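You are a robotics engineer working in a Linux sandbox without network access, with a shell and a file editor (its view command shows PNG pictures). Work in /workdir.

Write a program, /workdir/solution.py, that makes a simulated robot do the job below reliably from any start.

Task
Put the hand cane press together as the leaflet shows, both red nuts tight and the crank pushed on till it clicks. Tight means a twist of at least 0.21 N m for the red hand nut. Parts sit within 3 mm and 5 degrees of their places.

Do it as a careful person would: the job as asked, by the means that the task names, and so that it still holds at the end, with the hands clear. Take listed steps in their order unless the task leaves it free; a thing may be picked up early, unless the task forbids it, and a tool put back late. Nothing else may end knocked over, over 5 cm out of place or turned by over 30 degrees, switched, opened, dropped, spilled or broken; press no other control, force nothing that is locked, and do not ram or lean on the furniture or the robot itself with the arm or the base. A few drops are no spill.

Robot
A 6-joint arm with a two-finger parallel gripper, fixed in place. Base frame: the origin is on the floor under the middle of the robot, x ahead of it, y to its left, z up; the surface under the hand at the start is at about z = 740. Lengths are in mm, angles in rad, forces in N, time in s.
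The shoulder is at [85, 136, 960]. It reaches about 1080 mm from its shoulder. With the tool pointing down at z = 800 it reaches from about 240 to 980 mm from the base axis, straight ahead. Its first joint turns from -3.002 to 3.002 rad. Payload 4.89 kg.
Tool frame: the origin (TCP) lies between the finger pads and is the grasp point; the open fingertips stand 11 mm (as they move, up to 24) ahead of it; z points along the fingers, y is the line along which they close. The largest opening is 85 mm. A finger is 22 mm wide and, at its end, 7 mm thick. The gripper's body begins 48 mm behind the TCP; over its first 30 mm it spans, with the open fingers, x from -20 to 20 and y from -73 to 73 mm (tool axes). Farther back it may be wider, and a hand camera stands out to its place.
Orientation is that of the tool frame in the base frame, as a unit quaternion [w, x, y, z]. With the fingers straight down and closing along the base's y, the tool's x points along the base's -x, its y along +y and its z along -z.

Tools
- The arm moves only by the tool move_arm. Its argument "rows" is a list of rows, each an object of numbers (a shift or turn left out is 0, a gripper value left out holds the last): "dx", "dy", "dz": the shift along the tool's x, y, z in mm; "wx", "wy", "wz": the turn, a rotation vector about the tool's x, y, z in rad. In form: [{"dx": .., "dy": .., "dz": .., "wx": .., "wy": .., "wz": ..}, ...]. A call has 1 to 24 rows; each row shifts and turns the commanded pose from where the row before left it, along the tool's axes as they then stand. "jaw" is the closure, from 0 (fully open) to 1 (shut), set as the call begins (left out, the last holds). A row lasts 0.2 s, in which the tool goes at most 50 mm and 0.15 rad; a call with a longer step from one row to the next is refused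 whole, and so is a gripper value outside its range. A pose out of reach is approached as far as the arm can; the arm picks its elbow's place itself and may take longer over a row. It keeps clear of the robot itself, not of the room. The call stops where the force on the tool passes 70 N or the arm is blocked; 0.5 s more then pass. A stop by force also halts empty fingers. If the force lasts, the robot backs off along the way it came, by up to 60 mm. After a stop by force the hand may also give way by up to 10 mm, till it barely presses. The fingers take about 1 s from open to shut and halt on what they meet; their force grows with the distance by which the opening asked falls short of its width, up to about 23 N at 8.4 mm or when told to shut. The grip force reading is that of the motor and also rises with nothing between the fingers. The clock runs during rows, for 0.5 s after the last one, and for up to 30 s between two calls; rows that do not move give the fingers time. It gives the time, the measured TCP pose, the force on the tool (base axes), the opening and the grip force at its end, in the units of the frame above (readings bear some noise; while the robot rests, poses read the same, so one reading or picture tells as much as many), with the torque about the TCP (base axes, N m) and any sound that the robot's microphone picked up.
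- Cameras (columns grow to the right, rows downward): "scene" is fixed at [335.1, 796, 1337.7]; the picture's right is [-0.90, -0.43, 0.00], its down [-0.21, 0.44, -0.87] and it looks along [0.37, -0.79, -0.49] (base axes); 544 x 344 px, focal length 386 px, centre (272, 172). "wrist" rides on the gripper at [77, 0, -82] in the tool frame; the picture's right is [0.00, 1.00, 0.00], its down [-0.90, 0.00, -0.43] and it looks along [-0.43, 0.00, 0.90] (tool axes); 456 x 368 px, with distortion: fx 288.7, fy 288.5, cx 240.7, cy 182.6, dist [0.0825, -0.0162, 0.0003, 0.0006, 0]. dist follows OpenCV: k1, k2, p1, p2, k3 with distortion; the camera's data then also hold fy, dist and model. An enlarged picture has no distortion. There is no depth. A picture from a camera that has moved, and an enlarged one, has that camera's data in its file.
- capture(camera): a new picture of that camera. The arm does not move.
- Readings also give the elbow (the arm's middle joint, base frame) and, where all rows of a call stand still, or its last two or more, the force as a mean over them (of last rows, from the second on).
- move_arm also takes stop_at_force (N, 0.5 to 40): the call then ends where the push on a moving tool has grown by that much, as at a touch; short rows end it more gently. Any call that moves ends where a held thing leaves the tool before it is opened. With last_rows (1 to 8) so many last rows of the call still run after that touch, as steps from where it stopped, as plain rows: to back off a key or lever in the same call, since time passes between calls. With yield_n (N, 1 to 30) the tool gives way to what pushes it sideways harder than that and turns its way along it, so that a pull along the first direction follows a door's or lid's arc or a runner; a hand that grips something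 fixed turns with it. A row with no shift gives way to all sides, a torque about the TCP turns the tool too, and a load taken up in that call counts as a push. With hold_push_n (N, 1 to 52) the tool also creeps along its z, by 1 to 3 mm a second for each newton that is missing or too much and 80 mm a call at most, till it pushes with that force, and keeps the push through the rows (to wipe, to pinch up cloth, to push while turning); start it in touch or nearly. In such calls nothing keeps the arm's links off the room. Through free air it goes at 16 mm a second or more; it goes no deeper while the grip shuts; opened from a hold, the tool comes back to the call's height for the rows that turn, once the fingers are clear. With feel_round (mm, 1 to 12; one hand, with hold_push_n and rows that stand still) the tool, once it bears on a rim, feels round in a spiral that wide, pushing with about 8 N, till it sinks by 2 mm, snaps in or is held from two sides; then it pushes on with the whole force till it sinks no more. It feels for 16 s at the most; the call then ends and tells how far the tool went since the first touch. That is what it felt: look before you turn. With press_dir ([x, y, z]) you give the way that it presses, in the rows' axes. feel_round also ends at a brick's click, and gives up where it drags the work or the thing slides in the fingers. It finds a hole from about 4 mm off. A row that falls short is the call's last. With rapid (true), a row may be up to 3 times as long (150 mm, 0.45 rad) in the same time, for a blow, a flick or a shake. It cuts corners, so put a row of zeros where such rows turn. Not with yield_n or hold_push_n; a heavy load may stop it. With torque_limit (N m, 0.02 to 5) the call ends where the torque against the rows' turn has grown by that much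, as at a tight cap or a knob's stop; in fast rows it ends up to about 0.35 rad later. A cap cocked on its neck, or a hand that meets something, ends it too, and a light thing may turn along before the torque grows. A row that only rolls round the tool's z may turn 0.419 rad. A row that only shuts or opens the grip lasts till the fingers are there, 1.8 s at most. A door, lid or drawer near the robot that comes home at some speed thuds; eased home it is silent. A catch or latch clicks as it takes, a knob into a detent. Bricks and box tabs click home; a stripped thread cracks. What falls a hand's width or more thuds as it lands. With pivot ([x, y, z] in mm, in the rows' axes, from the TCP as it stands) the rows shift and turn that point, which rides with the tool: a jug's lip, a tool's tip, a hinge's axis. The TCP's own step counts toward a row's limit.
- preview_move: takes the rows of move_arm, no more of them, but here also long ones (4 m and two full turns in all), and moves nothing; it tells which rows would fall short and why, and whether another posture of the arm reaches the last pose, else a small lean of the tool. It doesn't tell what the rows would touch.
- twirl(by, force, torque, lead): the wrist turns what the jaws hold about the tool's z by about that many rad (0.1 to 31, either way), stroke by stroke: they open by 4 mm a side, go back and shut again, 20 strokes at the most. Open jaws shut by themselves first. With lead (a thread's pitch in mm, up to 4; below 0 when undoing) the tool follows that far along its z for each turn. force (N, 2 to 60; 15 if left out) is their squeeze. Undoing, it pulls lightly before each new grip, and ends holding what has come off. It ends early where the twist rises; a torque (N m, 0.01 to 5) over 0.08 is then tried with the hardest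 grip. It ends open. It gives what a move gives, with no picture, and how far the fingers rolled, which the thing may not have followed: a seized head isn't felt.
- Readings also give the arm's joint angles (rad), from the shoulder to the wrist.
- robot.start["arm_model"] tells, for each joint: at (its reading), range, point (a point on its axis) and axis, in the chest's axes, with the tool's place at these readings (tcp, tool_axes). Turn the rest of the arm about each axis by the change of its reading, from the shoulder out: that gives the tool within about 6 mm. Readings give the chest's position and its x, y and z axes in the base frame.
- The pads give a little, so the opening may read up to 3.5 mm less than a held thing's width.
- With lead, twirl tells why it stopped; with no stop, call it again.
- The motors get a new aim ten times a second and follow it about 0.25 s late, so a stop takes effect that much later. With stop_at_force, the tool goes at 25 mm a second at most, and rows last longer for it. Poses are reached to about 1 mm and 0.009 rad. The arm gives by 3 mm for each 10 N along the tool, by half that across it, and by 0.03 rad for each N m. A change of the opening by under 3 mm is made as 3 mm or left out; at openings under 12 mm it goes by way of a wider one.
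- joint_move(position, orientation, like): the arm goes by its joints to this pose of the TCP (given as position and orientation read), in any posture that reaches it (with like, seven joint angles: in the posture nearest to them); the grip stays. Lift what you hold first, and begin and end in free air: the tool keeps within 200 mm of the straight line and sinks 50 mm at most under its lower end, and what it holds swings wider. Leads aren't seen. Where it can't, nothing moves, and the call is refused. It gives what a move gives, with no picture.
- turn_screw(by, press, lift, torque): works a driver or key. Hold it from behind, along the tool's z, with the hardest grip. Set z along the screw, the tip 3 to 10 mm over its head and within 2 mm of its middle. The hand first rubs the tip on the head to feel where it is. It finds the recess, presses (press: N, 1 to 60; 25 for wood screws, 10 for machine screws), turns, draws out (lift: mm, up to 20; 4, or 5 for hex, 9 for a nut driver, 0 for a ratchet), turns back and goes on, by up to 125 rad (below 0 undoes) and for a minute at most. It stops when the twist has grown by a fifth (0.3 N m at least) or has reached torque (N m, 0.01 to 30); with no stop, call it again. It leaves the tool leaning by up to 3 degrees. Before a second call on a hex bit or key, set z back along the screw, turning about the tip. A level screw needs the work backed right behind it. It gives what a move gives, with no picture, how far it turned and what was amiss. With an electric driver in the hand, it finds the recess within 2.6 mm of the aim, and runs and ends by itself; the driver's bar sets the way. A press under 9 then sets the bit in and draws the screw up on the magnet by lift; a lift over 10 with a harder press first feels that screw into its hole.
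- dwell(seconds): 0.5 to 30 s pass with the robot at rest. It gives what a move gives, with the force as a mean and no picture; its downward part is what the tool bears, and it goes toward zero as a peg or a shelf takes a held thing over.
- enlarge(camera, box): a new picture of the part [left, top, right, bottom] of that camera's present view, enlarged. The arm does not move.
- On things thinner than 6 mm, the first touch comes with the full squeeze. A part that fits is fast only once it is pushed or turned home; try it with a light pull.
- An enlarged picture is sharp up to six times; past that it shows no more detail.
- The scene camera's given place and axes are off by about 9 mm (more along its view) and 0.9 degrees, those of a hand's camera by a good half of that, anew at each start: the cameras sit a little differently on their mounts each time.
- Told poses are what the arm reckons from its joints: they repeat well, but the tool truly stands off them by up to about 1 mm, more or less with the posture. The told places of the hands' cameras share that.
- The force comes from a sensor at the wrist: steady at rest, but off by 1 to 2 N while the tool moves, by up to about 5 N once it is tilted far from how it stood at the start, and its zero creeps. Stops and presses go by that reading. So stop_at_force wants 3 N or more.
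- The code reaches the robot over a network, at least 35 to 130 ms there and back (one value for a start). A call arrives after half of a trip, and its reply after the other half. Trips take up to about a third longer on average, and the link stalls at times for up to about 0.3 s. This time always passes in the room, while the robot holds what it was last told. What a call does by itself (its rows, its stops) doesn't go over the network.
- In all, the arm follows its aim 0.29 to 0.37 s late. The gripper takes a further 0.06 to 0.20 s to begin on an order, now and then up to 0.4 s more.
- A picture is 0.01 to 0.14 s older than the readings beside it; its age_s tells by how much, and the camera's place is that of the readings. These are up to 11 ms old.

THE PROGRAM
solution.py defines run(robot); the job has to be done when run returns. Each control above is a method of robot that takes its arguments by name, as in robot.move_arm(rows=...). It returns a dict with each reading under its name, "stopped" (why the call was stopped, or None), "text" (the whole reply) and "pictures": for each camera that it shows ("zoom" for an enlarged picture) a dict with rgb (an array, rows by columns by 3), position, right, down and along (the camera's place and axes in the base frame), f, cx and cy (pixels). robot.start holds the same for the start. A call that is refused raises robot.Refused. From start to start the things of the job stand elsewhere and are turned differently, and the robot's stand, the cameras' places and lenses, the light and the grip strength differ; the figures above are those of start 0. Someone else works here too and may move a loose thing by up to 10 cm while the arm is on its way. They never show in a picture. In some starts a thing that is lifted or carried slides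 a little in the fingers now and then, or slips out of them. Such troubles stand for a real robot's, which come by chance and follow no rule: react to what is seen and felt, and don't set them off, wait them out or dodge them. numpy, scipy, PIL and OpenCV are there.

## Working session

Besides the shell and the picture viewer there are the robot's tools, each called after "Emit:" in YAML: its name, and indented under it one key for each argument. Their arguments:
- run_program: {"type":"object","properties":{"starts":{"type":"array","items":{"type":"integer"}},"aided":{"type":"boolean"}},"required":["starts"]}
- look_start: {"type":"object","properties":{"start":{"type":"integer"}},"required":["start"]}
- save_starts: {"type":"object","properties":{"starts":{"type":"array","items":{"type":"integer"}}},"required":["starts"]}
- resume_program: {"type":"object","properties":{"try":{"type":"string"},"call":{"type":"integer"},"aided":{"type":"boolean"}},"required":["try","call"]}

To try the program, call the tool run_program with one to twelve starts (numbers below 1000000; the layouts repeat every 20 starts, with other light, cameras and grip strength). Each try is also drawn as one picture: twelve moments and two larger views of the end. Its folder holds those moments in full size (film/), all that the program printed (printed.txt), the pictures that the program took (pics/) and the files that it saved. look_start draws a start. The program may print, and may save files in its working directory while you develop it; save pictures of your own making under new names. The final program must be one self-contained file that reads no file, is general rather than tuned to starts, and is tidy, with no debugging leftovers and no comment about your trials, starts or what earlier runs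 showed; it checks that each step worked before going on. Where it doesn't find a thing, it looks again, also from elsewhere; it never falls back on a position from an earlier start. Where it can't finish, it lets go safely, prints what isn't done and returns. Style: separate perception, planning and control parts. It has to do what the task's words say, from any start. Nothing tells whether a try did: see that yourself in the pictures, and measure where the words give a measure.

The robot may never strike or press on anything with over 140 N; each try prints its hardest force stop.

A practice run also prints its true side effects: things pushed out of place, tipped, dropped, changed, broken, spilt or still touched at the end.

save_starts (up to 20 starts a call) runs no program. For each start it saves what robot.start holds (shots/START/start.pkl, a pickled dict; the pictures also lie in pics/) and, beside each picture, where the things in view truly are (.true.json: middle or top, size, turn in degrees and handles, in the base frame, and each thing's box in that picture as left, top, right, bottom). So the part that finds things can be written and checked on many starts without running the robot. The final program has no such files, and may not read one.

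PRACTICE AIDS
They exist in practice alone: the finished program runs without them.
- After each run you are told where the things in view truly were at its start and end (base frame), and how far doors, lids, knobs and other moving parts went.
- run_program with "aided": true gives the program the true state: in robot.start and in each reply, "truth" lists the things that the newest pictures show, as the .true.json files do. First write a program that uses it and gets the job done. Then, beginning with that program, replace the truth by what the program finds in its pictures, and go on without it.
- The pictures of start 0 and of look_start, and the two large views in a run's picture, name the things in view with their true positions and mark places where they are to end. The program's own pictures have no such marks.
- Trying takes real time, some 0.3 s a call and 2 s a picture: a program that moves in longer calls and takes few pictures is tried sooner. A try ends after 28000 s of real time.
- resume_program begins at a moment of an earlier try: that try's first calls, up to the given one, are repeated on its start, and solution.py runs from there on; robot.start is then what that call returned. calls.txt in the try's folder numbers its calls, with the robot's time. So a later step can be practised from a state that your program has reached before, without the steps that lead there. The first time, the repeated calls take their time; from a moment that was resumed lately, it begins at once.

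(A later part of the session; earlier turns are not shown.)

```bash
cd /workdir && cat src/10_geometry.py src/20_parts.py src/25_kinds.py
```

```text
import itertools
import re
from contextlib import suppress
from dataclasses import dataclass, field, replace
from functools import cached_property, lru_cache

import cv2
import numpy as np
from scipy.ndimage import maximum_filter
from scipy.spatial.transform import Rotation

# ======================================================================================
# GEOMETRY.  Poses are 4 x 4 matrices; lengths are in mm and angles in rad.
# ======================================================================================

X, Y, Z = np.eye(3)
SAME = np.eye(4)
SIDES = (1, -1)


def turn(rotvec):
    return cv2.Rodrigues(np.array(rotvec, float))[0]


def rotvec_of(rotation):
    return Rotation.from_matrix(rotation).as_rotvec()


def pose(position=(0, 0, 0), rotation=SAME[:3, :3]):
    result = np.eye(4)
    result[:3, :3], result[:3, 3] = rotation, position
    return result


def shift(x=0.0, y=0.0, z=0.0):
    return pose((x, y, z))


def spin(axis, angle):
    return pose(rotation=turn(np.asarray(axis, float) * angle))


def nudge(six):
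    """A motion given as three shifts and a rotation vector."""
    return pose(six[:3], turn(six[3:]))


def six_of(motion):
    return np.r_[motion[:3, 3], rotvec_of(motion[:3, :3])]


def inverse(motion):
    return pose(-motion[:3, :3].T @ motion[:3, 3], motion[:3, :3].T)


def about(axes, motion):
    """A motion that is given in `axes`, as a motion in the base frame."""
    return axes @ motion @ inverse(axes)


def carry(motion, points):
    return np.asarray(points, float) @ motion[:3, :3].T + motion[:3, 3]


def gap(first, second):
    """Distance and angle between two poses."""
    cosine = (np.sum(first[:3, :3] * second[:3, :3]) - 1) / 2
    return float(np.linalg.norm(first[:3, 3] - second[:3, 3])), float(np.arccos(np.clip(cosine, -1, 1)))


def bearing_of(vector):
    return float(np.arctan2(vector[1], vector[0]))


def wrap(angle):
    return (angle + np.pi) % (2 * np.pi) - np.pi


def unit(vectors):
    vectors = np.asarray(vectors, float)
    return vectors / np.maximum(np.linalg.norm(vectors, axis=-1, keepdims=True), 1e-12)


def swing(start, end):
    """The smallest rotation that takes one direction to another, as a rotation vector."""
    axis = np.cross(start, end)
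    return unit(axis) * np.arctan2(np.linalg.norm(axis), np.dot(start, end))


class Shape:
    """A rigid body made of convex solids, with the edges by which a camera sees it."""

    def __init__(self):
        self.solids = []      # (face normals, face offsets, corners) of each convex solid
        self.lines = []       # (start, end, one face's normal, the other face's normal)
        self.barrels = []     # (start, end, radius) of round walls, seen by their outline
        self._creases = {}

    def prism(self, outline, axis, ends, edges=True):
        """A convex outline, given in the two axes that follow `axis`, drawn out along it."""
        flat = np.asarray(outline, float)
        low, high = sorted(ends)
        rings = [np.roll(np.c_[np.full(len(flat), end), flat], axis, 1) for end in (low, high)]
        along = np.eye(3)[axis]
        walls = unit(np.cross(np.roll(rings[0], -1, 0) - rings[0], along))
        walls *= np.sign(np.sum(walls * (rings[0] - rings[0].mean(0)), 1))[:, None]
        self.solids.append((np.vstack([walls, -along, along]),
                            np.r_[np.sum(walls * rings[0], 1), -low, high], np.vstack(rings)))
        for i in range(len(flat) if edges else 0):
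            self.lines += [(ring[i - 1], ring[i], walls[i - 1], cap)
                           for ring, cap in zip(rings, (-along, along))]
            if walls[i - 1] @ walls[i] < 0.85:
                self.lines.append((rings[0][i], rings[1][i], walls[i - 1], walls[i]))
        return self

    def box(self, xs, ys, zs, edges=True):
        return self.prism([(xs[0], ys[0]), (xs[1], ys[0]), (xs[1], ys[1]), (xs[0], ys[1])], 2, zs, edges)

    def trace(self, points, facing=(0, 0, 0)):
        """A visible line, such as the rim of a hole; with `facing` it shows only from that side."""
        points = np.asarray(points, float)
        self.lines += [(start, end, np.zeros(3), facing) for start, end in zip(points, points[1:])]
        return self

    def ring(self, centre, axis, radius, arc=(0.0, 2 * np.pi), facing=(0, 0, 0)):
        angles = np.linspace(*arc, 37)
        flat = radius * np.c_[np.zeros(len(angles)), np.cos(angles), np.sin(angles)]
        return self.trace(np.roll(flat, axis, 1) + centre, facing)

    def rod(self, centre, axis, ends, radius, bevels=(0.0, 0.0), rims=(True, True)):
        """A cylinder through `centre`, which is given in the two axes that follow `axis`."""
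        def on_axis(place):
            return np.roll([place, *centre], axis).astype(float)

        angles = np.arange(16) * np.pi / 8
        circle = np.c_[np.cos(angles), np.sin(angles)]
        shoulders = ends[0] + bevels[0], ends[1] - bevels[1]
        self.prism(centre + radius * circle, axis, shoulders, edges=False)
        self.barrels.append((on_axis(shoulders[0]), on_axis(shoulders[1]), radius))
        for face, shoulder, bevel, rim in zip(ends, shoulders, bevels, rims):
            if rim:
                self.ring(on_axis(shoulder), axis, radius)
            if bevel:
                self.prism(centre + (radius - bevel) * circle, axis, (face, shoulder), edges=False)
                self.ring(on_axis(face), axis, radius - bevel)
        return self

    @cached_property
    def faces(self):
        normals, offsets, _ = zip(*self.solids)
        return np.vstack(normals), np.concatenate(offsets), np.cumsum([0, *map(len, offsets)])[:-1]

    @cached_property
    def corners(self):
        return np.vstack([corners for _, _, corners in self.solids])

    @cached_property
    def middle(self):
        return (self.corners.min(0) + self.corners.max(0)) / 2

    @cached_property
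    def radius(self):
        return float(np.linalg.norm(self.corners - self.middle, axis=1).max())

    @cached_property
    def skin(self):
        """Points all over the solids' edges, for clearance checks."""
        points = []
        for _, _, corners in self.solids:
            rings = corners.reshape(2, -1, 3)
            for start, end in zip(np.vstack([corners, rings[0]]),
                                  np.vstack([*np.roll(rings, 1, 1), rings[1]])):
                points.append(np.linspace(start, end, 2 + int(np.linalg.norm(end - start) / 9)))
        return np.unique(np.vstack(points).round(2), axis=0)

    def depth(self, points):
        """How far points lie inside the body; negative outside."""
        normals, offsets, firsts = self.faces
        return np.minimum.reduceat(offsets[:, None] - normals @ points.T, firsts).max(0)

    def hides(self, points, eye, slack=0.3):
        """Whether the body stands between each point and the eye, the eye's own housing aside."""
        normals, offsets, firsts = self.faces
        rate = normals @ (eye - points).T + 1e-9
        reach = (offsets[:, None] - slack - normals @ points.T) / rate
        enter = np.maximum.reduceat(np.where(rate < 0, reach, 0.0), firsts)
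        leave = np.minimum.reduceat(np.where(rate > 0, reach, 1.0), firsts)
        return (enter < np.minimum(leave, 1 - 20 / np.linalg.norm(eye - points, axis=1))).any(0)

    def creases(self, spacing):
        """Points, directions and facings along the traces and the edges left where solids join."""
        if spacing not in self._creases:
            table = np.array(self.lines)
            lengths = np.linalg.norm(table[:, 1] - table[:, 0], axis=1)
            totals = np.cumsum(lengths)
            places = np.arange(spacing / 2, totals[-1], spacing)
            index = np.searchsorted(totals, places)
            start, end, one, other = table[index].transpose(1, 0, 2)
            points = end + ((totals[index] - places) / lengths[index])[:, None] * (start - end)
            outward, sideways = unit(one + other), unit(one - other)
            filled = sum(self.depth(points + 0.4 * probe) > 0
                         for probe in (outward, -outward, sideways, -sideways))
            traced = ~one.any(1)
            keep = traced | (filled % 2 == 1)
            self._creases[spacing] = points[keep], unit(end - start)[keep], (other * traced[:, None])[keep]
        return self._creases[spacing]

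    def edges_from(self, eye, spacing):
        """Points and directions along all edges and outlines that the body shows to the eye."""
        points, directions, facings = self.creases(spacing)
        faced = ~facings.any(1) | (np.sum(facings * unit(eye - points), 1) > 0.2)
        points, directions = [points[faced]], [directions[faced]]
        for start, end, radius in self.barrels:
            along = unit(end - start)
            toward = eye - start - along * ((eye - start) @ along)
            lean = radius / max(np.linalg.norm(toward), radius + 1e-6)
            count = max(1, round(np.linalg.norm(end - start) / spacing))
            spine = start + np.outer((np.arange(count) + 0.5) / count, end - start)
            sideways = np.sqrt(1 - lean ** 2) * np.cross(along, unit(toward))
            points += [spine + radius * (lean * unit(toward) + side * sideways) for side in SIDES]
            directions.append(np.tile(along, (2 * count, 1)))
        points, directions = np.vstack(points), np.vstack(directions)
        shown = ~self.hides(points, eye)
        return points[shown], directions[shown]


@dataclass(eq=False)
class Body:
    """A shape at a place."""
    shape: Shape
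    pose: np.ndarray

    @property
    def middle(self):
        return carry(self.pose, self.shape.middle)

    def depth(self, points):
        return self.shape.depth(carry(inverse(self.pose), points))

    def hides(self, points, eye):
        back = inverse(self.pose)
        return self.shape.hides(carry(back, points), carry(back, eye))

    def clearance(self, other, enough=30.0):
        """The least gap to another body, told up to `enough`; negative where they overlap."""
        least = enough
        if np.linalg.norm(self.middle - other.middle) < self.shape.radius + other.shape.radius + enough:
            for one, two in ((self, other), (other, self)):
                points = carry(inverse(two.pose) @ one.pose, one.shape.skin)
                corners = two.shape.corners
                points = points[((points > corners.min(0) - enough) & (points < corners.max(0) + enough)).all(1)]
                if len(points):
                    least = min(least, -float(two.shape.depth(points).max()))
        return least

    def lowest(self):
        return float(carry(self.pose, self.shape.corners)[:, 2].min())

    def highest(self):
        return float(carry(self.pose, self.shape.corners)[:, 2].max())


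# ======================================================================================
# THE PRESS AND THE HAND.  The press's own axes start on the table under its middle:
# x runs from the feed side to the back, y towards the gears and z up.
# ======================================================================================

TABLE_Z = 740.0
PLATE_TOP = 10.0
LOWER_AXIS = 78.5
UPPER_AXIS = 128.5
POST_TOP = 168.5
BRIDGE_TOP = 176.5
STUD_TOP = 189.6
CHEEK_Y = 62.0
STUD_X = 26.1
GUARD_SEAT = (-39.8, 0.0, 60.0)
RAIL_TOP = 125.0
COLLAR_Y = -81.0
SHAFT_END_Y = -99.0
CRANK_THROW = 56.0
HUB_LENGTH = 27.0


def both(half):
    return -half, half


def add_rails(shape):
    for side in SIDES:
        shape.box((-46.3, -42.4), (side * 54.1, side * 69.8), (56.5, 118.3))
        shape.box((-42.4, -35.8), (side * 62.6, side * 69.8), (56.5, 118.3))
        shape.prism([(118.3, -46.3), (118.3, -42.4), (RAIL_TOP, -45.3), (RAIL_TOP, -47.3)], 1,
                    (side * 54.1, side * 69.8), edges=False)
    return shape


def frame_shape():
    shape = Shape().box(both(74.6), both(82.7), (0, 9.4), edges=False)
    shape.trace([(74.6 * a, 82.7 * b, 9.0) for a, b in ((1, 1), (1, -1), (-1, -1), (-1, 1), (1, 1))])
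    shape.trace([(63.9 * a, 50.0 * b, 14.2) for a, b in ((1, 1), (1, -1), (-1, -1), (-1, 1), (1, 1))])
    sixths = np.arange(6) * np.pi / 3
    for side in SIDES:
        cheek = side * 54.15, side * 69.8
        shape.box(both(35.8), cheek, (9.4, 71.5))
        shape.rod((side * STUD_X, side * CHEEK_Y), 2, (POST_TOP, STUD_TOP), 4.0, (0, 1.0), (False, True))
        for end in SIDES:
            shape.prism([(71.5, end * 15.05), (POST_TOP - 3.9, end * 15.05), (POST_TOP, end * 18.0),
                         (POST_TOP, end * 35.8), (71.5, end * 35.8)], 1, cheek)
            shape.prism(np.c_[end * 62 + 5 * np.cos(sixths), side * 70 + 5 * np.sin(sixths)], 2, (9.4, 15.5))
    return add_rails(shape)


def pan_shape():
    def outline(radius):
        quarter = np.linspace(0, np.pi / 2, 4)
        return np.vstack([np.c_[a * 54.4 + radius * np.cos(quarter + i * np.pi / 2),
                                b * 40.4 + radius * np.sin(quarter + i * np.pi / 2)]
                          for i, (a, b) in enumerate(((1, 1), (-1, 1), (-1, -1), (1, -1)))])

    shape = Shape().prism(outline(7), 2, (0, 2), edges=False)
    for side, radius in zip(SIDES, (7.0, 6.0)):
        shape.box((side * 60.0, side * 61.5), both(43), (2, 25), edges=False)
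        shape.box(both(57), (side * 46.0, side * 47.5), (2, 25), edges=False)
        shape.trace([(*outline(radius)[i], 26.0) for i in range(-1, 16)])
    return shape


def sieve_shape():
    shape = Shape().box(both(56.7), both(42.7), (13.2, 14.8), edges=False)
    shape.trace([(56.7 * a, 42.7 * b, 14.8) for a, b in ((1, 1), (1, -1), (-1, -1), (-1, 1), (1, 1))])
    for side in SIDES:
        shape.box((side * 50.5, side * 53.5), both(15), (14.8, 35.8))
        shape.box(both(50), (side * 34.3, side * 37.3), (0, 13.2), edges=False)
    return shape


def add_crank_stub(shape):
    shape.rod((0, 0), 1, (COLLAR_Y, -76.4), 10.5, (1.5, 1.5))
    return shape.rod((0, 0), 1, (SHAFT_END_Y, COLLAR_Y), 6, (1.6, 0), (True, False))


def roller_shape(long_shaft):
    shape = Shape().rod((0, 0), 1, both(49), 23.9, (3, 3))
    shape.rod((0, 0), 1, (49, 76.5), 7, rims=(False, True)).rod((0, 0), 1, (76.5, 87.5), 25.8)
    if long_shaft:
        return add_crank_stub(shape.rod((0, 0), 1, (-76.4, -49), 7, rims=(False, False)))
    return shape.rod((0, 0), 1, (-72.8, -49), 7, rims=(True, False))


def bearing_shape(height, notches):
    shape = Shape()
    for end in SIDES:
        shape.box((end * 7.8, end * 14.45), both(11.5), (0, height))
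        for side in SIDES:
            shape.box((end * 14.45, end * 19.95), (side * 8.6, side * 11.5), (0, height))
    shape.box(both(7.8), both(11.5), (7.5, height - 7.5 * (notches - 1)), edges=notches == 1)
    for side in SIDES:
        shape.ring((0, side * 11.5, -0.3), 1, 7.8, both(1.2))
        if notches == 2:
            shape.ring((0, side * 11.5, height + 0.3), 1, 7.8, (np.pi - 1.2, np.pi + 1.2))
    return shape


def guard_shape():
    """Its faces mirror the table, so the bright top edge says most; its ends count many times."""
    shape = Shape().box(both(2), both(60.9), (0, 85.8), edges=False)
    for side in SIDES:
        shape.trace([(side * 1.7, y, 85.8) for y in both(60.9)])
        shape.trace([(x, side * 60.9, 85.8) for x in both(0.8) * 14])
        shape.ring((side * 2, 0, 43), 0, 16.2, facing=side * X)
        for end in SIDES:
            shape.trace([(side * 1.7, end * y, 85.8) for y in (57, 60) * 4])
            shape.trace([(side * 2, end * 60.9, z) for z in (10, 85.8)], side * X)
    return shape


def stand_shape():
    """The guard's stand, from the guard's lower edge."""
    shape = Shape().box(both(25), both(44.8), (-6, -0.1))
    for side in SIDES:
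        shape.box((side * 3.4, side * 13.8), both(44.8), (-0.1, 19.6))
    return shape


def cradle_shape():
    """The part of the rollers' cradle that is under one roller, from the roller's axis."""
    shape = Shape().box(both(33), both(68), (-40, -34))
    for side in SIDES:
        shape.box(both(20), (side * 55, side * 66), (-34, 0))
    return shape


def bridge_shape():
    shape = Shape().box(both(14.7), both(48.1), (0, 8)).box(both(5.8), both(34.6), (8, 24))
    for side in SIDES:
        shape.box(both(36.8), (side * 48.1, side * 75.8), (0, 8))
        shape.ring((side * STUD_X, side * CHEEK_Y, 8), 2, 4.9)
    return shape


def nut_shape():
    shape = Shape().rod((0, 0), 2, (8, 20.2), 15.85, (0, 1.8), (True, False))
    return shape.rod((0, 0), 2, (0, 8), 9.3, rims=(True, False)).ring((0, 0, 20.2), 2, 4.37)


def crank_shape():
    """From the mouth of the hub, whose bore opens towards +y; the arm runs along +x."""
    shape = Shape().rod((0, 0), 1, (-HUB_LENGTH, 0), 12, (2, 0))
    shape.box((10, 63.6), (-20.4, -12.7), both(7.7))
    return shape.rod((0, CRANK_THROW), 1, (-76, -23), 12, (3, 3))


def leaflet_shape():
    """From the middle of its lower edge; it leans back along +x."""
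    shape = Shape().prism([(0, 0), (264, 150), (0, 193)], 1, both(210), edges=False)
    return shape.trace([(0, 210, 1), (150, 210, 264), (150, -210, 264), (0, -210, 1), (0, 210, 1)])


def leaflet_margin():
    """The room that the arm leaves to the leaflet, whose place is known less well than the parts'."""
    ridge = [(252 + 12 * np.cos(angle), 146 + 12 * np.sin(angle)) for angle in np.linspace(-1.0, 1.4, 8)]
    return Shape().prism([(0, -12), *ridge, (0, 205)], 1, both(220), edges=False)


LEAFLET_MARGIN = leaflet_margin()
RAILS = add_rails(Shape())
CRANK_STUB = add_crank_stub(Shape())
FULL_OPENING = 85.0
PAD_LENGTH = 37.0


def tip_reach(opening):
    """How far the fingertips stand ahead of the TCP; they swing on links 57 mm long."""
    return 24.3 - 57.15 * (1 - np.sqrt(1 - ((opening - 10.5) / 114.3) ** 2))


@lru_cache(maxsize=None)
def hand_shape(opening):
    """The gripper with its camera, in the tool's axes."""
    tip, inner = tip_reach(opening), opening / 2
    shape = Shape().rod((0, 0), 2, (-200, -100), 39)
    shape.prism([(-20, -49), (20, -49), (42, -82), (38, -100), (-38, -100), (-42, -82)], 0, both(19))
    shape.box((-56, -35), both(13), (-120, -81))
    shape.prism([(-79, 88), (-90, 66), (-114, 77), (-103, 100)], 1, both(13))
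    shape.prism([(-97, 74), (-116, 35), (-126, 35), (-107, 78)], 1, both(6))
    elbow = 61 + 0.12 * opening, -62 - 0.3 * opening
    for side in SIDES:
        shape.box(both(11), (side * inner, side * (inner + 7.2)), (tip - PAD_LENGTH, tip))
        shape.box(both(8), (side * (inner + 7), side * (inner + 13.5)), (tip - PAD_LENGTH, tip - 6))
        shape.prism([(side * y, z) for y, z in ((inner + 1, tip - PAD_LENGTH), (inner + 15, tip - 35),
                     (inner + 31, tip - 44), elbow, (elbow[0] - 8, elbow[1] - 11), (inner + 1, tip - 48))],
                    0, both(14.5))
        shape.prism([(side * y, z) for y, z in ((inner + 1, tip - 39), (inner + 13, tip - 39), (19, -82),
                                                (6.5, -82))], 0, both(19.5))
    return shape


def hand_at(tool, opening):
    return Body(hand_shape(int(round(opening))), tool)


@dataclass(frozen=True)
class Hold:
    """A way to grip a part, in the part's own axes."""
    centre: tuple       # the point between the pads
    closing: int        # the axis along which they close
    width: float
    depth: float        # how far the fingertips go past the centre
    rock: float = 0.0   # how far the shutting fingers lean the part over its lower edge
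    roll: float = 0.0   # how far the closing axis is turned about the part's y, on a round part


@dataclass(frozen=True, eq=False)
class Kind:
    name: str
    shape: Shape
    colour: str
    folds: int = 2              # in how many turns about its z it looks the same; 0 for all
    rests: tuple = (SAME,)      # the ways in which it is laid out on the table
    falls: tuple = ()           # the turns in which it may also come to lie, once it has fallen
    seat: Shape = None          # what it is laid out in, in its own axes
    holds: tuple = ()
    patch: tuple = (0, np.inf)  # the area, in mm^2, that its colour may cover in a view from above
    pivots: bool = False        # a light touch turns it in the fingers, and the camera can't tell how far

    @property
    def twins(self):
        """The turns about its z after which it is the same part."""
        count = self.folds or 12
        return [spin(Z, 2 * np.pi * i / count) for i in range(count)]

    @property
    def fallen(self):
        return tuple(shift(z=-carry(fall, self.shape.corners)[:, 2].min()) @ fall for fall in self.falls)


ON_FACE, ON_EDGE, UPSIDE_DOWN = spin(X, np.pi / 2), spin(Y, np.pi / 2), spin(X, np.pi)

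FRAME = Kind("frame", frame_shape(), "green")
LEAFLET = Kind("leaflet", leaflet_shape(), "pale", folds=1)
PAN = Kind("juice pan", pan_shape(), "pale", patch=(2500, 25000), pivots=True, holds=(
    *(Hold((side * 60.75, 0, 18), 0, 1.5, 8) for side in SIDES),
    *(Hold((0, side * 46.75, 18), 1, 1.5, 8) for side in SIDES)))
SIEVE = Kind("juice sieve", sieve_shape(), "pale", patch=(2500, 25000), pivots=True, holds=(
    *(Hold((side * 52, 0, 31), 0, 3, 5) for side in SIDES),
    *(Hold((side * 52, 0, 28), 1, 30, 6) for side in SIDES)))
LONG_ROLLER, SHORT_ROLLER = (
    Kind(f"{length}-shaft roller", roller_shape(length == "long"), "pale", folds=1, rests=(shift(z=40),),
         falls=(spin(X, 0.015),), seat=cradle_shape(), patch=(1500, 16000),
         holds=(Hold((0, 6, 0), 0, 47.8, 11), *(Hold((0, 6, 0), 0, 47.8, 7, roll=0.15 * side) for side in SIDES)))
    for length in ("long", "short"))
BRONZE = Kind("bronze bearing", bearing_shape(50, 2), "bronze", falls=(ON_FACE, ON_EDGE), patch=(60, 4000),
              holds=(Hold((0, 0, 42), 1, 23, 8), Hold((0, 0, 42), 0, 40, 8)))
NYLON = Kind("nylon bearing", bearing_shape(40, 1), "pale", falls=(ON_FACE, ON_EDGE, UPSIDE_DOWN), patch=(300, 3500),
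             holds=(Hold((0, 0, 34), 1, 23, 5.5), Hold((0, 0, 32), 0, 40, 8)))
GUARD = Kind("feed guard", guard_shape(), "pale", rests=(shift(z=6),), falls=(ON_EDGE,), seat=stand_shape(),
             patch=(60, 14000), pivots=True,
             holds=tuple(Hold((0, y, 81), 0, 4, 5, rock) for y in (0, 20, -20)
                         for rock in (0, 0.07, -0.07, 0.14, -0.14, 0.21, -0.21, 0.28, -0.28)))
BRIDGE = Kind("top bridge", bridge_shape(), "green", patch=(1000, 12000), holds=(Hold((0, 0, 18), 0, 14, 6),))
NUT = Kind("red hand nut", nut_shape(), "red", folds=0, falls=(ON_FACE, UPSIDE_DOWN), patch=(200, 2000),
           holds=(Hold((0, 0, 15), 0, 31.7, 5),))
CRANK = Kind("hand crank", crank_shape(), "green", folds=1, patch=(300, 3000),
             rests=(shift(z=12), shift(z=12) @ UPSIDE_DOWN),
             holds=(Hold((CRANK_THROW, -40, 0), 0, 24, 7), Hold((28, -16.5, 0), 1, 7.7, 6),
                    *(Hold((CRANK_THROW, -40, 0), 0, 24, 4, roll=0.25 * side) for side in SIDES),
                    Hold((CRANK_THROW, -58, 0), 2, 24, 6)))


@dataclass(frozen=True, eq=False)
class Step:
    """A step of the leaflet."""
    kind: Kind
    goal: np.ndarray    # the part's place, in the press's axes
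    clear: float        # this far from its place it is clear of the press
    entry: float        # this far from its place it meets its guides
    short: float = 2.3  # sliding it in gets it at least this near to its place
    within: float = 3.0  # it is put in again if it is seen farther off than this


STEPS = (
    Step(PAN, shift(z=PLATE_TOP), 185, 5, 3.5, 2.2),
    Step(SIEVE, shift(z=PLATE_TOP + 4), 185, 22, 3.5, 2.2),
    Step(LONG_ROLLER, shift(z=LOWER_AXIS), 125, 12),
    *(Step(BRONZE, shift(0, side * CHEEK_Y, LOWER_AXIS), 112, POST_TOP - LOWER_AXIS) for side in SIDES),
    Step(SHORT_ROLLER, shift(z=UPPER_AXIS), 75, 12),
    *(Step(NYLON, shift(0, side * CHEEK_Y, UPPER_AXIS), 62, POST_TOP - UPPER_AXIS) for side in SIDES),
    Step(GUARD, shift(*GUARD_SEAT), 130, RAIL_TOP - GUARD_SEAT[2], 8),
    Step(BRIDGE, shift(z=POST_TOP), 30, STUD_TOP - POST_TOP),
    *(Step(NUT, shift(side * STUD_X, side * CHEEK_Y, BRIDGE_TOP), 22, STUD_TOP - BRIDGE_TOP, 9.5) for side in SIDES),
    Step(CRANK, shift(0, COLLAR_Y, LOWER_AXIS) @ spin(Y, np.pi / 2), 28, COLLAR_Y - SHAFT_END_Y, 9),
)
KINDS = tuple(dict.fromkeys(step.kind for step in STEPS))


@dataclass(eq=False)
class Part(Body):
    kind: Kind = None
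    support: float = 0.0    # the share of its edges that the pictures bore out

    @property
    def upright(self):
        return self.pose[2, 2] > 0.8

    def at(self, place):
        return Part(self.shape, place, self.kind, self.support)

    def near(self, other, distance, angle):
        return np.linalg.norm(self.middle - other.middle) < distance and gap(self.pose, other.pose)[1] < angle


def part_at(kind, place):
    return Part(kind.shape, place, kind)
```

```bash
cd /workdir && cat src/30_perception.py
```

```text
# ======================================================================================
# PERCEPTION.  Colours say where to search; the models' edges say what is there, and where.
# ======================================================================================

ON_TABLE = (5.0, 5.0, 0.3, 0.002, 0.002, 0.1)     # spreads of a pose: three shifts, three turns
FREE = (4.0, 4.0, 4.0, 0.06, 0.06, 0.06)
WOOD = np.array([0.23, -0.25])                    # the chroma of bare wood in white light
MOUNT_SPREAD = (6.0, 6.0, 6.0, 0.01, 0.01, 0.01)


def camera_of(data):
    axes = np.stack([data["right"], data["down"], data["along"]], 1)
    return pose(data["position"], Rotation.from_matrix(axes).as_matrix())


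@dataclass
class Mount:
    """How a camera is told to sit on the tool, and what is wrong with that."""
    seat: np.ndarray
    error: np.ndarray = field(default_factory=SAME.copy)


class Picture:
    def __init__(self, data, mount=None, opening=None):
        self.rgb = np.asarray(data["rgb"], np.float32)
        self.size = np.array(self.rgb.shape[1::-1])
        self.focal, self.centre = data["f"], np.array([data["cx"], data["cy"]]) - 0.5
        self.told = camera_of(data)
        self.mount = mount or Mount(SAME)
        self.tool = self.told @ inverse(self.mount.seat)
        self.screens = [hand_at(self.tool, opening)] if mount else []
        self._flows = {}

    @property
    def camera(self):
        return self.told @ self.mount.error

    @cached_property
    def soft(self):
        return cv2.GaussianBlur(np.sqrt(self.rgb * 255), (0, 0), 0.8)

    @cached_property
    def slopes(self):
        return [cv2.Sobel(self.soft, cv2.CV_32F, *order, scale=1 / 8) for order in ((1, 0), (0, 1))]

    @cached_property
    def grain(self):
        """The slope of brightness that mere noise has in this picture."""
        return max(0.7, float(np.percentile(np.linalg.norm(np.dstack(self.slopes), axis=2), 35)))

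    @cached_property
    def chroma(self):
        """log(red / green) and log(blue / green), which light and shade leave alone."""
        logs = np.log(cv2.GaussianBlur(self.rgb, (0, 0), 1.0) + 8)
        return logs[..., [0, 2]] - logs[..., [1]]

    def flow(self, blur):
        """The edges' normals with their angles doubled: of length 1 at a clear edge, 0 at none."""
        blur = max(1, round(blur))
        if blur not in self._flows:
            u, v = self.slopes
            tensor = np.dstack([(u * u - v * v).sum(2), (2 * u * v).sum(2), (u * u + v * v).sum(2)])
            tensor = cv2.GaussianBlur(tensor, (0, 0), blur)
            self._flows[blur] = tensor[..., :2] / (tensor[..., 2:] + (2.5 * self.grain) ** 2 + 25 / blur)
        return self._flows[blur]

    def project(self, points):
        local = carry(inverse(self.camera), points)
        return local[..., :2] / np.maximum(local[..., 2:], 1.0) * self.focal + self.centre

    def pixels_per_mm(self, point):
        return self.focal / max(carry(inverse(self.camera), point)[2], 1.0)

    def contains(self, pixels, margin=4.0):
        return ((pixels > margin) & (pixels < self.size - 1 - margin)).all(-1)

    def shows(self, body):
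        return self.contains(self.project(carry(body.pose, body.shape.corners))).mean()

    def on_level(self, pixel, height):
        """Where the ray through a pixel meets a level plane; None if it doesn't."""
        ray = self.camera[:3, :3] @ np.r_[(pixel - self.centre) / self.focal, 1]
        return self.camera[:3, 3] + ray * (height - self.camera[2, 3]) / ray[2] if ray[2] < -0.1 else None

    def edges(self, body, spacing, screens=()):
        """The body's edge points that aren't hidden, their pixels and the edges' normals there."""
        eye = self.camera[:3, 3]
        points, directions = body.shape.edges_from(carry(inverse(body.pose), eye), spacing)
        points = carry(body.pose, points)
        pixels = self.project(points)
        along = self.project(points + directions @ body.pose[:3, :3].T) - pixels
        keep = np.linalg.norm(along, axis=1) > 0.3 * self.pixels_per_mm(body.middle)
        for screen in (*self.screens, *screens):
            keep[keep] = ~screen.hides(points[keep], eye)
        return points[keep], pixels[keep], unit(along[keep]) @ np.array([[0.0, 1.0], [-1.0, 0.0]])

    def nearest_edges(self, pixels, normals, reach):
        """How far along each normal the picture has an edge, and how clear that is (0 to 1)."""
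        ticks = np.arange(-int(2.5 * reach) - 3, int(2.5 * reach) + 4.0)
        line = pixels[:, None] + ticks[:, None] * normals[:, None]
        sideways = normals[:, None, ::-1] * (1, -1)
        strips = [cv2.remap(self.soft, (line + k * sideways).astype(np.float32), None, cv2.INTER_LINEAR,
                            borderMode=cv2.BORDER_REPLICATE) for k in range(-2, 3)]
        profile = sum(strips) / 5
        slope = np.linalg.norm(profile[:, 2:] - profile[:, :-2], axis=2) / 2
        askew = np.linalg.norm(strips[4] + strips[3] - strips[1] - strips[0], axis=2)[:, 2:-2] / 6
        before, peak, after = slope[:, :-2], slope[:, 1:-1], slope[:, 2:]
        real = (peak >= before) & (peak > after) & (peak > 1.5 * self.grain) & (askew < 0.4 * peak)
        offsets = ticks[2:-2] + np.where(real, (before - after) / np.minimum(before - 2 * peak + after, -1e-6) / 2, 0)
        clarity = np.where(real, peak / (peak + 7), 0)
        chosen = np.arange(len(pixels)), np.argmax(clarity * np.exp(-0.5 * (offsets / (1.5 * reach)) ** 2), 1)
        return offsets[chosen], clarity[chosen]


@dataclass
class Matches:
    """Edge points of a model that are paired with edges in a picture."""
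    points: np.ndarray
    across: np.ndarray      # the way in space in which a point crosses its edge in the picture
    misses: np.ndarray      # how far off that way the picture's edge lies, in mm
    clarity: np.ndarray
    reach: np.ndarray       # the miss that is still to be expected, in mm

    @staticmethod
    def join(parts):
        return Matches(*map(np.concatenate, zip(*(vars(part).values() for part in parts))))

    def effect(self, axes):
        """How a small motion, given in `axes`, carries each point across its edge."""
        return np.hstack([self.across @ axes[:3, :3],
                          np.cross(self.points - axes[:3, 3], self.across) @ axes[:3, :3]])

    def borne_out(self):
        return (self.clarity > 0) & (np.abs(self.misses) < self.reach)


def spacing_for(shape):
    return max(1.0, round(shape.radius / 30))


def match(body, picture, screens, reach=0.0):
    points, pixels, normals = picture.edges(body, spacing_for(body.shape), screens)
    inside = picture.contains(pixels)
    points, pixels, normals = points[inside], pixels[inside], normals[inside]
    zoom = picture.pixels_per_mm(body.middle)
    reach = max(1.1, max(reach, 0.35) * zoom)
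    offsets, clarity = picture.nearest_edges(pixels, normals, reach) if len(points) else np.zeros((2, 0))
    mm = carry(inverse(picture.camera), points)[:, 2] / picture.focal
    across = np.c_[normals, -np.sum(normals * (pixels - picture.centre), 1) / picture.focal]
    return Matches(points, across @ picture.camera[:3, :3].T, offsets * mm, clarity, reach * mm)


def solve(effect, matches, spread, so_far=0.0):
    """The change of some unknowns that best explains the misses, outliers aside."""
    prior = 1 / np.square(spread)
    change = np.zeros(len(prior))
    for _ in range(6):
        left = (matches.misses - effect @ change) / (0.7 * matches.reach)
        weighted = effect.T * matches.clarity / (matches.reach * (1 + left ** 2)) ** 2
        change = np.linalg.solve(weighted @ effect + np.diag(prior), weighted @ matches.misses - prior * so_far)
    return change


def support_of(body, pictures, screens=()):
    """The share of the body's edges in view that the pictures bear out."""
    borne = np.concatenate([match(body, picture, screens).borne_out() for picture in pictures])
    return float(borne.sum() / (len(borne) + 5))


def share_unhidden(body, picture, screens):
    return len(match(body, picture, screens).points) / (len(match(body, picture, ()).points) + 1)


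def merit_of(body, pictures, screens=()):
    """How much clear edge the pictures have where the body has; it ranks poses of the same body."""
    matches = Matches.join([match(body, picture, screens) for picture in pictures])
    return float(matches.clarity @ matches.borne_out())


def align(part, pictures, screens=(), spread=ON_TABLE, axes=None, reach=3.0, start=None):
    """The part, moved by what `spread` allows in `axes` till its edges lie on the pictures'."""
    axes = pose(part.middle) if axes is None else axes
    moved = start or part
    motion = six_of(about(inverse(axes), moved.pose @ inverse(part.pose)))
    for share in (1.0, 0.6, 0.35, 0.2, 0.0, 0.0):
        matches = Matches.join([match(moved, picture, screens, reach * share) for picture in pictures])
        motion += solve(matches.effect(axes @ shift(*motion[:3])), matches, spread, motion)
        moved = part.at(about(axes, nudge(motion)) @ part.pose)
    moved.support = support_of(moved, pictures, screens)
    return moved


def search(part, pictures, reach, sweep, screens=(), spread=ON_TABLE, axes=None):
    """The best fit of a part that may be shifted across the z of `axes` and turned about it."""
    axes = pose(part.middle) if axes is None else axes
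    step = max(1.2, part.shape.radius / 25)
    ticks = np.linspace(-reach, reach, 2 * int(np.ceil(reach / step)) + 1)
    angles = np.linspace(-sweep, sweep, 2 * int(np.ceil(sweep * part.shape.radius / step / 1.5)) + 1)
    shifts = np.stack(np.meshgrid(ticks, ticks, indexing="ij"), -1).reshape(-1, 2)
    scores = np.zeros((len(angles), len(shifts)))
    for picture in pictures:
        flow = picture.flow(0.5 * step * picture.pixels_per_mm(part.middle))
        to_pixels = np.array([[picture.focal, 0, 0], [0, picture.focal, 0], [*picture.centre, 1]])
        moves = (shifts @ axes[:3, :2].T @ picture.camera[:3, :3] @ to_pixels).T.astype(np.float32)
        for row, angle in zip(scores, angles):
            turned = part.at(about(axes, spin(Z, angle)) @ part.pose)
            points, _, normals = picture.edges(turned, 3 * spacing_for(part.shape))
            if len(points):
                local = (carry(inverse(picture.camera), points) @ to_pixels).T.astype(np.float32)
                u, v, depth = (np.add.outer(move, start) for move, start in zip(moves, local))
                depth = np.maximum(depth, 1)
                doubled = np.c_[normals[:, 0] ** 2 - normals[:, 1] ** 2, 2 * normals.prod(1)].astype(np.float32)
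                row += cv2.remap(flow, u / depth, v / depth, cv2.INTER_NEAREST).reshape(len(row), -1) @ doubled.ravel()
    scores = scores.reshape(len(angles), len(ticks), len(ticks))
    peaks = np.argwhere((scores == maximum_filter(scores, 3)) & (scores >= min(0.8 * scores.max(), scores.max())))
    fits = []
    for angle, u, v in sorted(peaks, key=lambda peak: -scores[tuple(peak)])[:3]:
        moved = shift(ticks[u], ticks[v])
        start = part.at(about(axes, moved @ spin(Z, angles[angle])) @ part.pose)
        fits.append(align(start, pictures, screens, spread, axes @ moved, step))
    return max(fits, key=lambda fit: merit_of(fit, pictures, screens))


def locate(part, pictures, screens, spread, axes, reach, sweep=0.0):
    """Where a part is that may have shifted or, less likely, turned; a bolder guess has to fit clearly better."""
    best = align(part, pictures, screens, spread, axes, 2.0)
    for angle in sorted({0.0, sweep}):
        wide = np.maximum(spread, (2.0, 3.0, 0, 0, 0, angle / 3))
        fit = align(part, pictures, screens, wide, axes, 1.0, search(part, pictures, reach, angle, screens, wide, axes))
        if merit_of(fit, pictures, screens) > (1.2 if angle else 1.08) * merit_of(best, pictures, screens):
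            best = fit
    return best


def calibrate(frame, pictures, mount):
    """Corrects the camera's mount from views of the frame; gives the frame's place."""
    for reach in (16.0, 2.0):
        matches, effects = [], []
        for picture in pictures:
            seen = search(frame, [picture], reach, 0.03, spread=(*FREE[:3], 0.01, 0.01, 0.03))
            found = match(seen, picture, ())
            assumed = carry(frame.pose @ inverse(seen.pose), found.points)
            found.clarity = found.clarity * found.borne_out()
            found.misses = found.misses + np.sum((found.points - assumed) * found.across, 1)
            found.reach = np.full(len(assumed), reach / 2)
            matches.append(found)
            effects.append(np.hstack([found.effect(frame.pose), -found.effect(picture.camera)]))
        change = solve(np.vstack(effects), Matches.join(matches), (20, 20, 0.3, 0.001, 0.001, 0.1, *MOUNT_SPREAD))
        frame = frame.at(frame.pose @ nudge(change[:6]))
        mount.error = mount.error @ nudge(change[6:])
    frame.support = support_of(frame, pictures)
    return frame


def feature_support(feature, part, pictures):
    """How well the pictures show a feature where it would be on the part."""
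    return support_of(Body(feature, part.pose), pictures, [part])


def colour_mask(picture, colour, wood):
    redder, bluer = np.moveaxis(picture.chroma - wood, 2, 0)
    return {"green": (redder < -0.38) & (bluer < 0.2),
            "red": (redder > -0.02) & (redder + 2 * bluer > 0.42),
            "bronze": (bluer < -0.4) & (redder < 0.6),
            "pale": (redder < -0.13) & (redder > -0.38) & (bluer > 0.13),
            "wood": (abs(redder + 0.7 * bluer) < 0.12) & (abs(bluer) < 0.3)}[colour]


@dataclass
class Patch:
    """A patch of one colour in a picture."""
    picture: Picture
    colour: str
    pixel: np.ndarray
    area: float         # in mm^2, were it on the table
    on_wood: float      # the share of wood round it

    def place(self, height):
        return self.picture.on_level(self.pixel, TABLE_Z + height)


def patches(picture, colour, wood=WOOD):
    """The patches of a colour, the largest first."""
    mask = cv2.morphologyEx(colour_mask(picture, colour, wood).astype(np.uint8), cv2.MORPH_CLOSE, np.ones((5, 5)))
    _, labels, stats, centres = cv2.connectedComponentsWithStats(mask)
    timber, found = colour_mask(picture, "wood", wood), []
    for label in np.flatnonzero(stats[:, cv2.CC_STAT_AREA] >= 15):
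        point = picture.on_level(centres[label], TABLE_Z)
        if label and point is not None:
            ring = (cv2.dilate((labels == label).astype(np.uint8), np.ones((25, 25))) > 0) & (labels != label)
            area = stats[label, cv2.CC_STAT_AREA] / picture.pixels_per_mm(point) ** 2
            found.append(Patch(picture, colour, centres[label], area, timber[ring].sum() / (ring.sum() + 1)))
    return sorted(found, key=lambda patch: -patch.area)


def seek(kind, rest, point, pictures, reach, screens=()):
    """The best fit of a kind that rests on the table somewhere near a point."""
    middle = carry(rest, kind.shape.middle)
    part = part_at(kind, shift(point[0] - middle[0], point[1] - middle[1], TABLE_Z) @ rest)
    folds = kind.folds if abs(rest[2, 2]) > 0.9 else 1
    return search(part, pictures, reach, np.pi / folds if folds else 0.0, screens)


def wood_colour(pictures):
    return np.median(np.vstack([picture.chroma[::4, ::4].reshape(-1, 2) for picture in pictures]), 0)


def free_round(part, picture, wood):
    """How far the part stands free: wood just outside its outline counts in full, other colours than its own half."""
    inside = np.zeros(picture.rgb.shape[:2], np.uint8)
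    for _, _, corners in part.shape.solids:
        pixels = picture.project(carry(part.pose, corners)).round().astype(np.int32)
        cv2.fillConvexPoly(inside, cv2.convexHull(pixels), 1)
    away = cv2.distanceTransform(1 - inside, cv2.DIST_L2, 3) / picture.pixels_per_mm(part.middle)
    ring = (away > 3) & (away < 9)
    timber, own = (colour_mask(picture, colour, wood)[ring] for colour in ("wood", part.kind.colour))
    return (timber.sum() + (~own).sum()) / (2 * ring.sum() + 1)


def likeness(part, pictures, wood, screens):
    """How far a fit on the table is to be believed; only the crank's stub tells the rollers apart."""
    if part.kind in (LONG_ROLLER, SHORT_ROLLER):
        if (feature_support(CRANK_STUB, part, pictures) > 0.3) != (part.kind is LONG_ROLLER):
            return 0.0
    return part.support * free_round(part, pictures[0], wood) * pictures[0].shows(part)


def kinds_for(patch, kinds):
    return [kind for kind in kinds if kind.colour == patch.colour and kind.patch[0] < patch.area < kind.patch[1]]


def recognise(patch, kinds, pictures, wood, screens):
    """The parts that a patch of colour may belong to, by pictures from close by; the likeliest first.

    Given more than one picture, the parts are also tried in the ways in which they may have fallen.
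    """
    fits = []
    for kind in kinds_for(patch, kinds):
        for rest in kind.rests + (kind.fallen if pictures[1:] else ()):
            point = patch.place(0.8 * carry(rest, kind.shape.corners)[:, 2].max())
            fit = seek(kind, rest, point, pictures, 12 + 0.6 * kind.shape.radius, screens)
            fit = align(fit, [*pictures, patch.picture], screens, (5.0, 5.0, 1.0, *ON_TABLE[3:]), reach=2.0)
            fit.support = likeness(fit, pictures, wood, screens)
            fits.append(fit)
    log("fits", [(fit.kind.name.split()[-1][:4], fit.support) for fit in fits])
    return sorted((fit for fit in fits if fit.support > 0.33), key=lambda fit: -fit.support)
```

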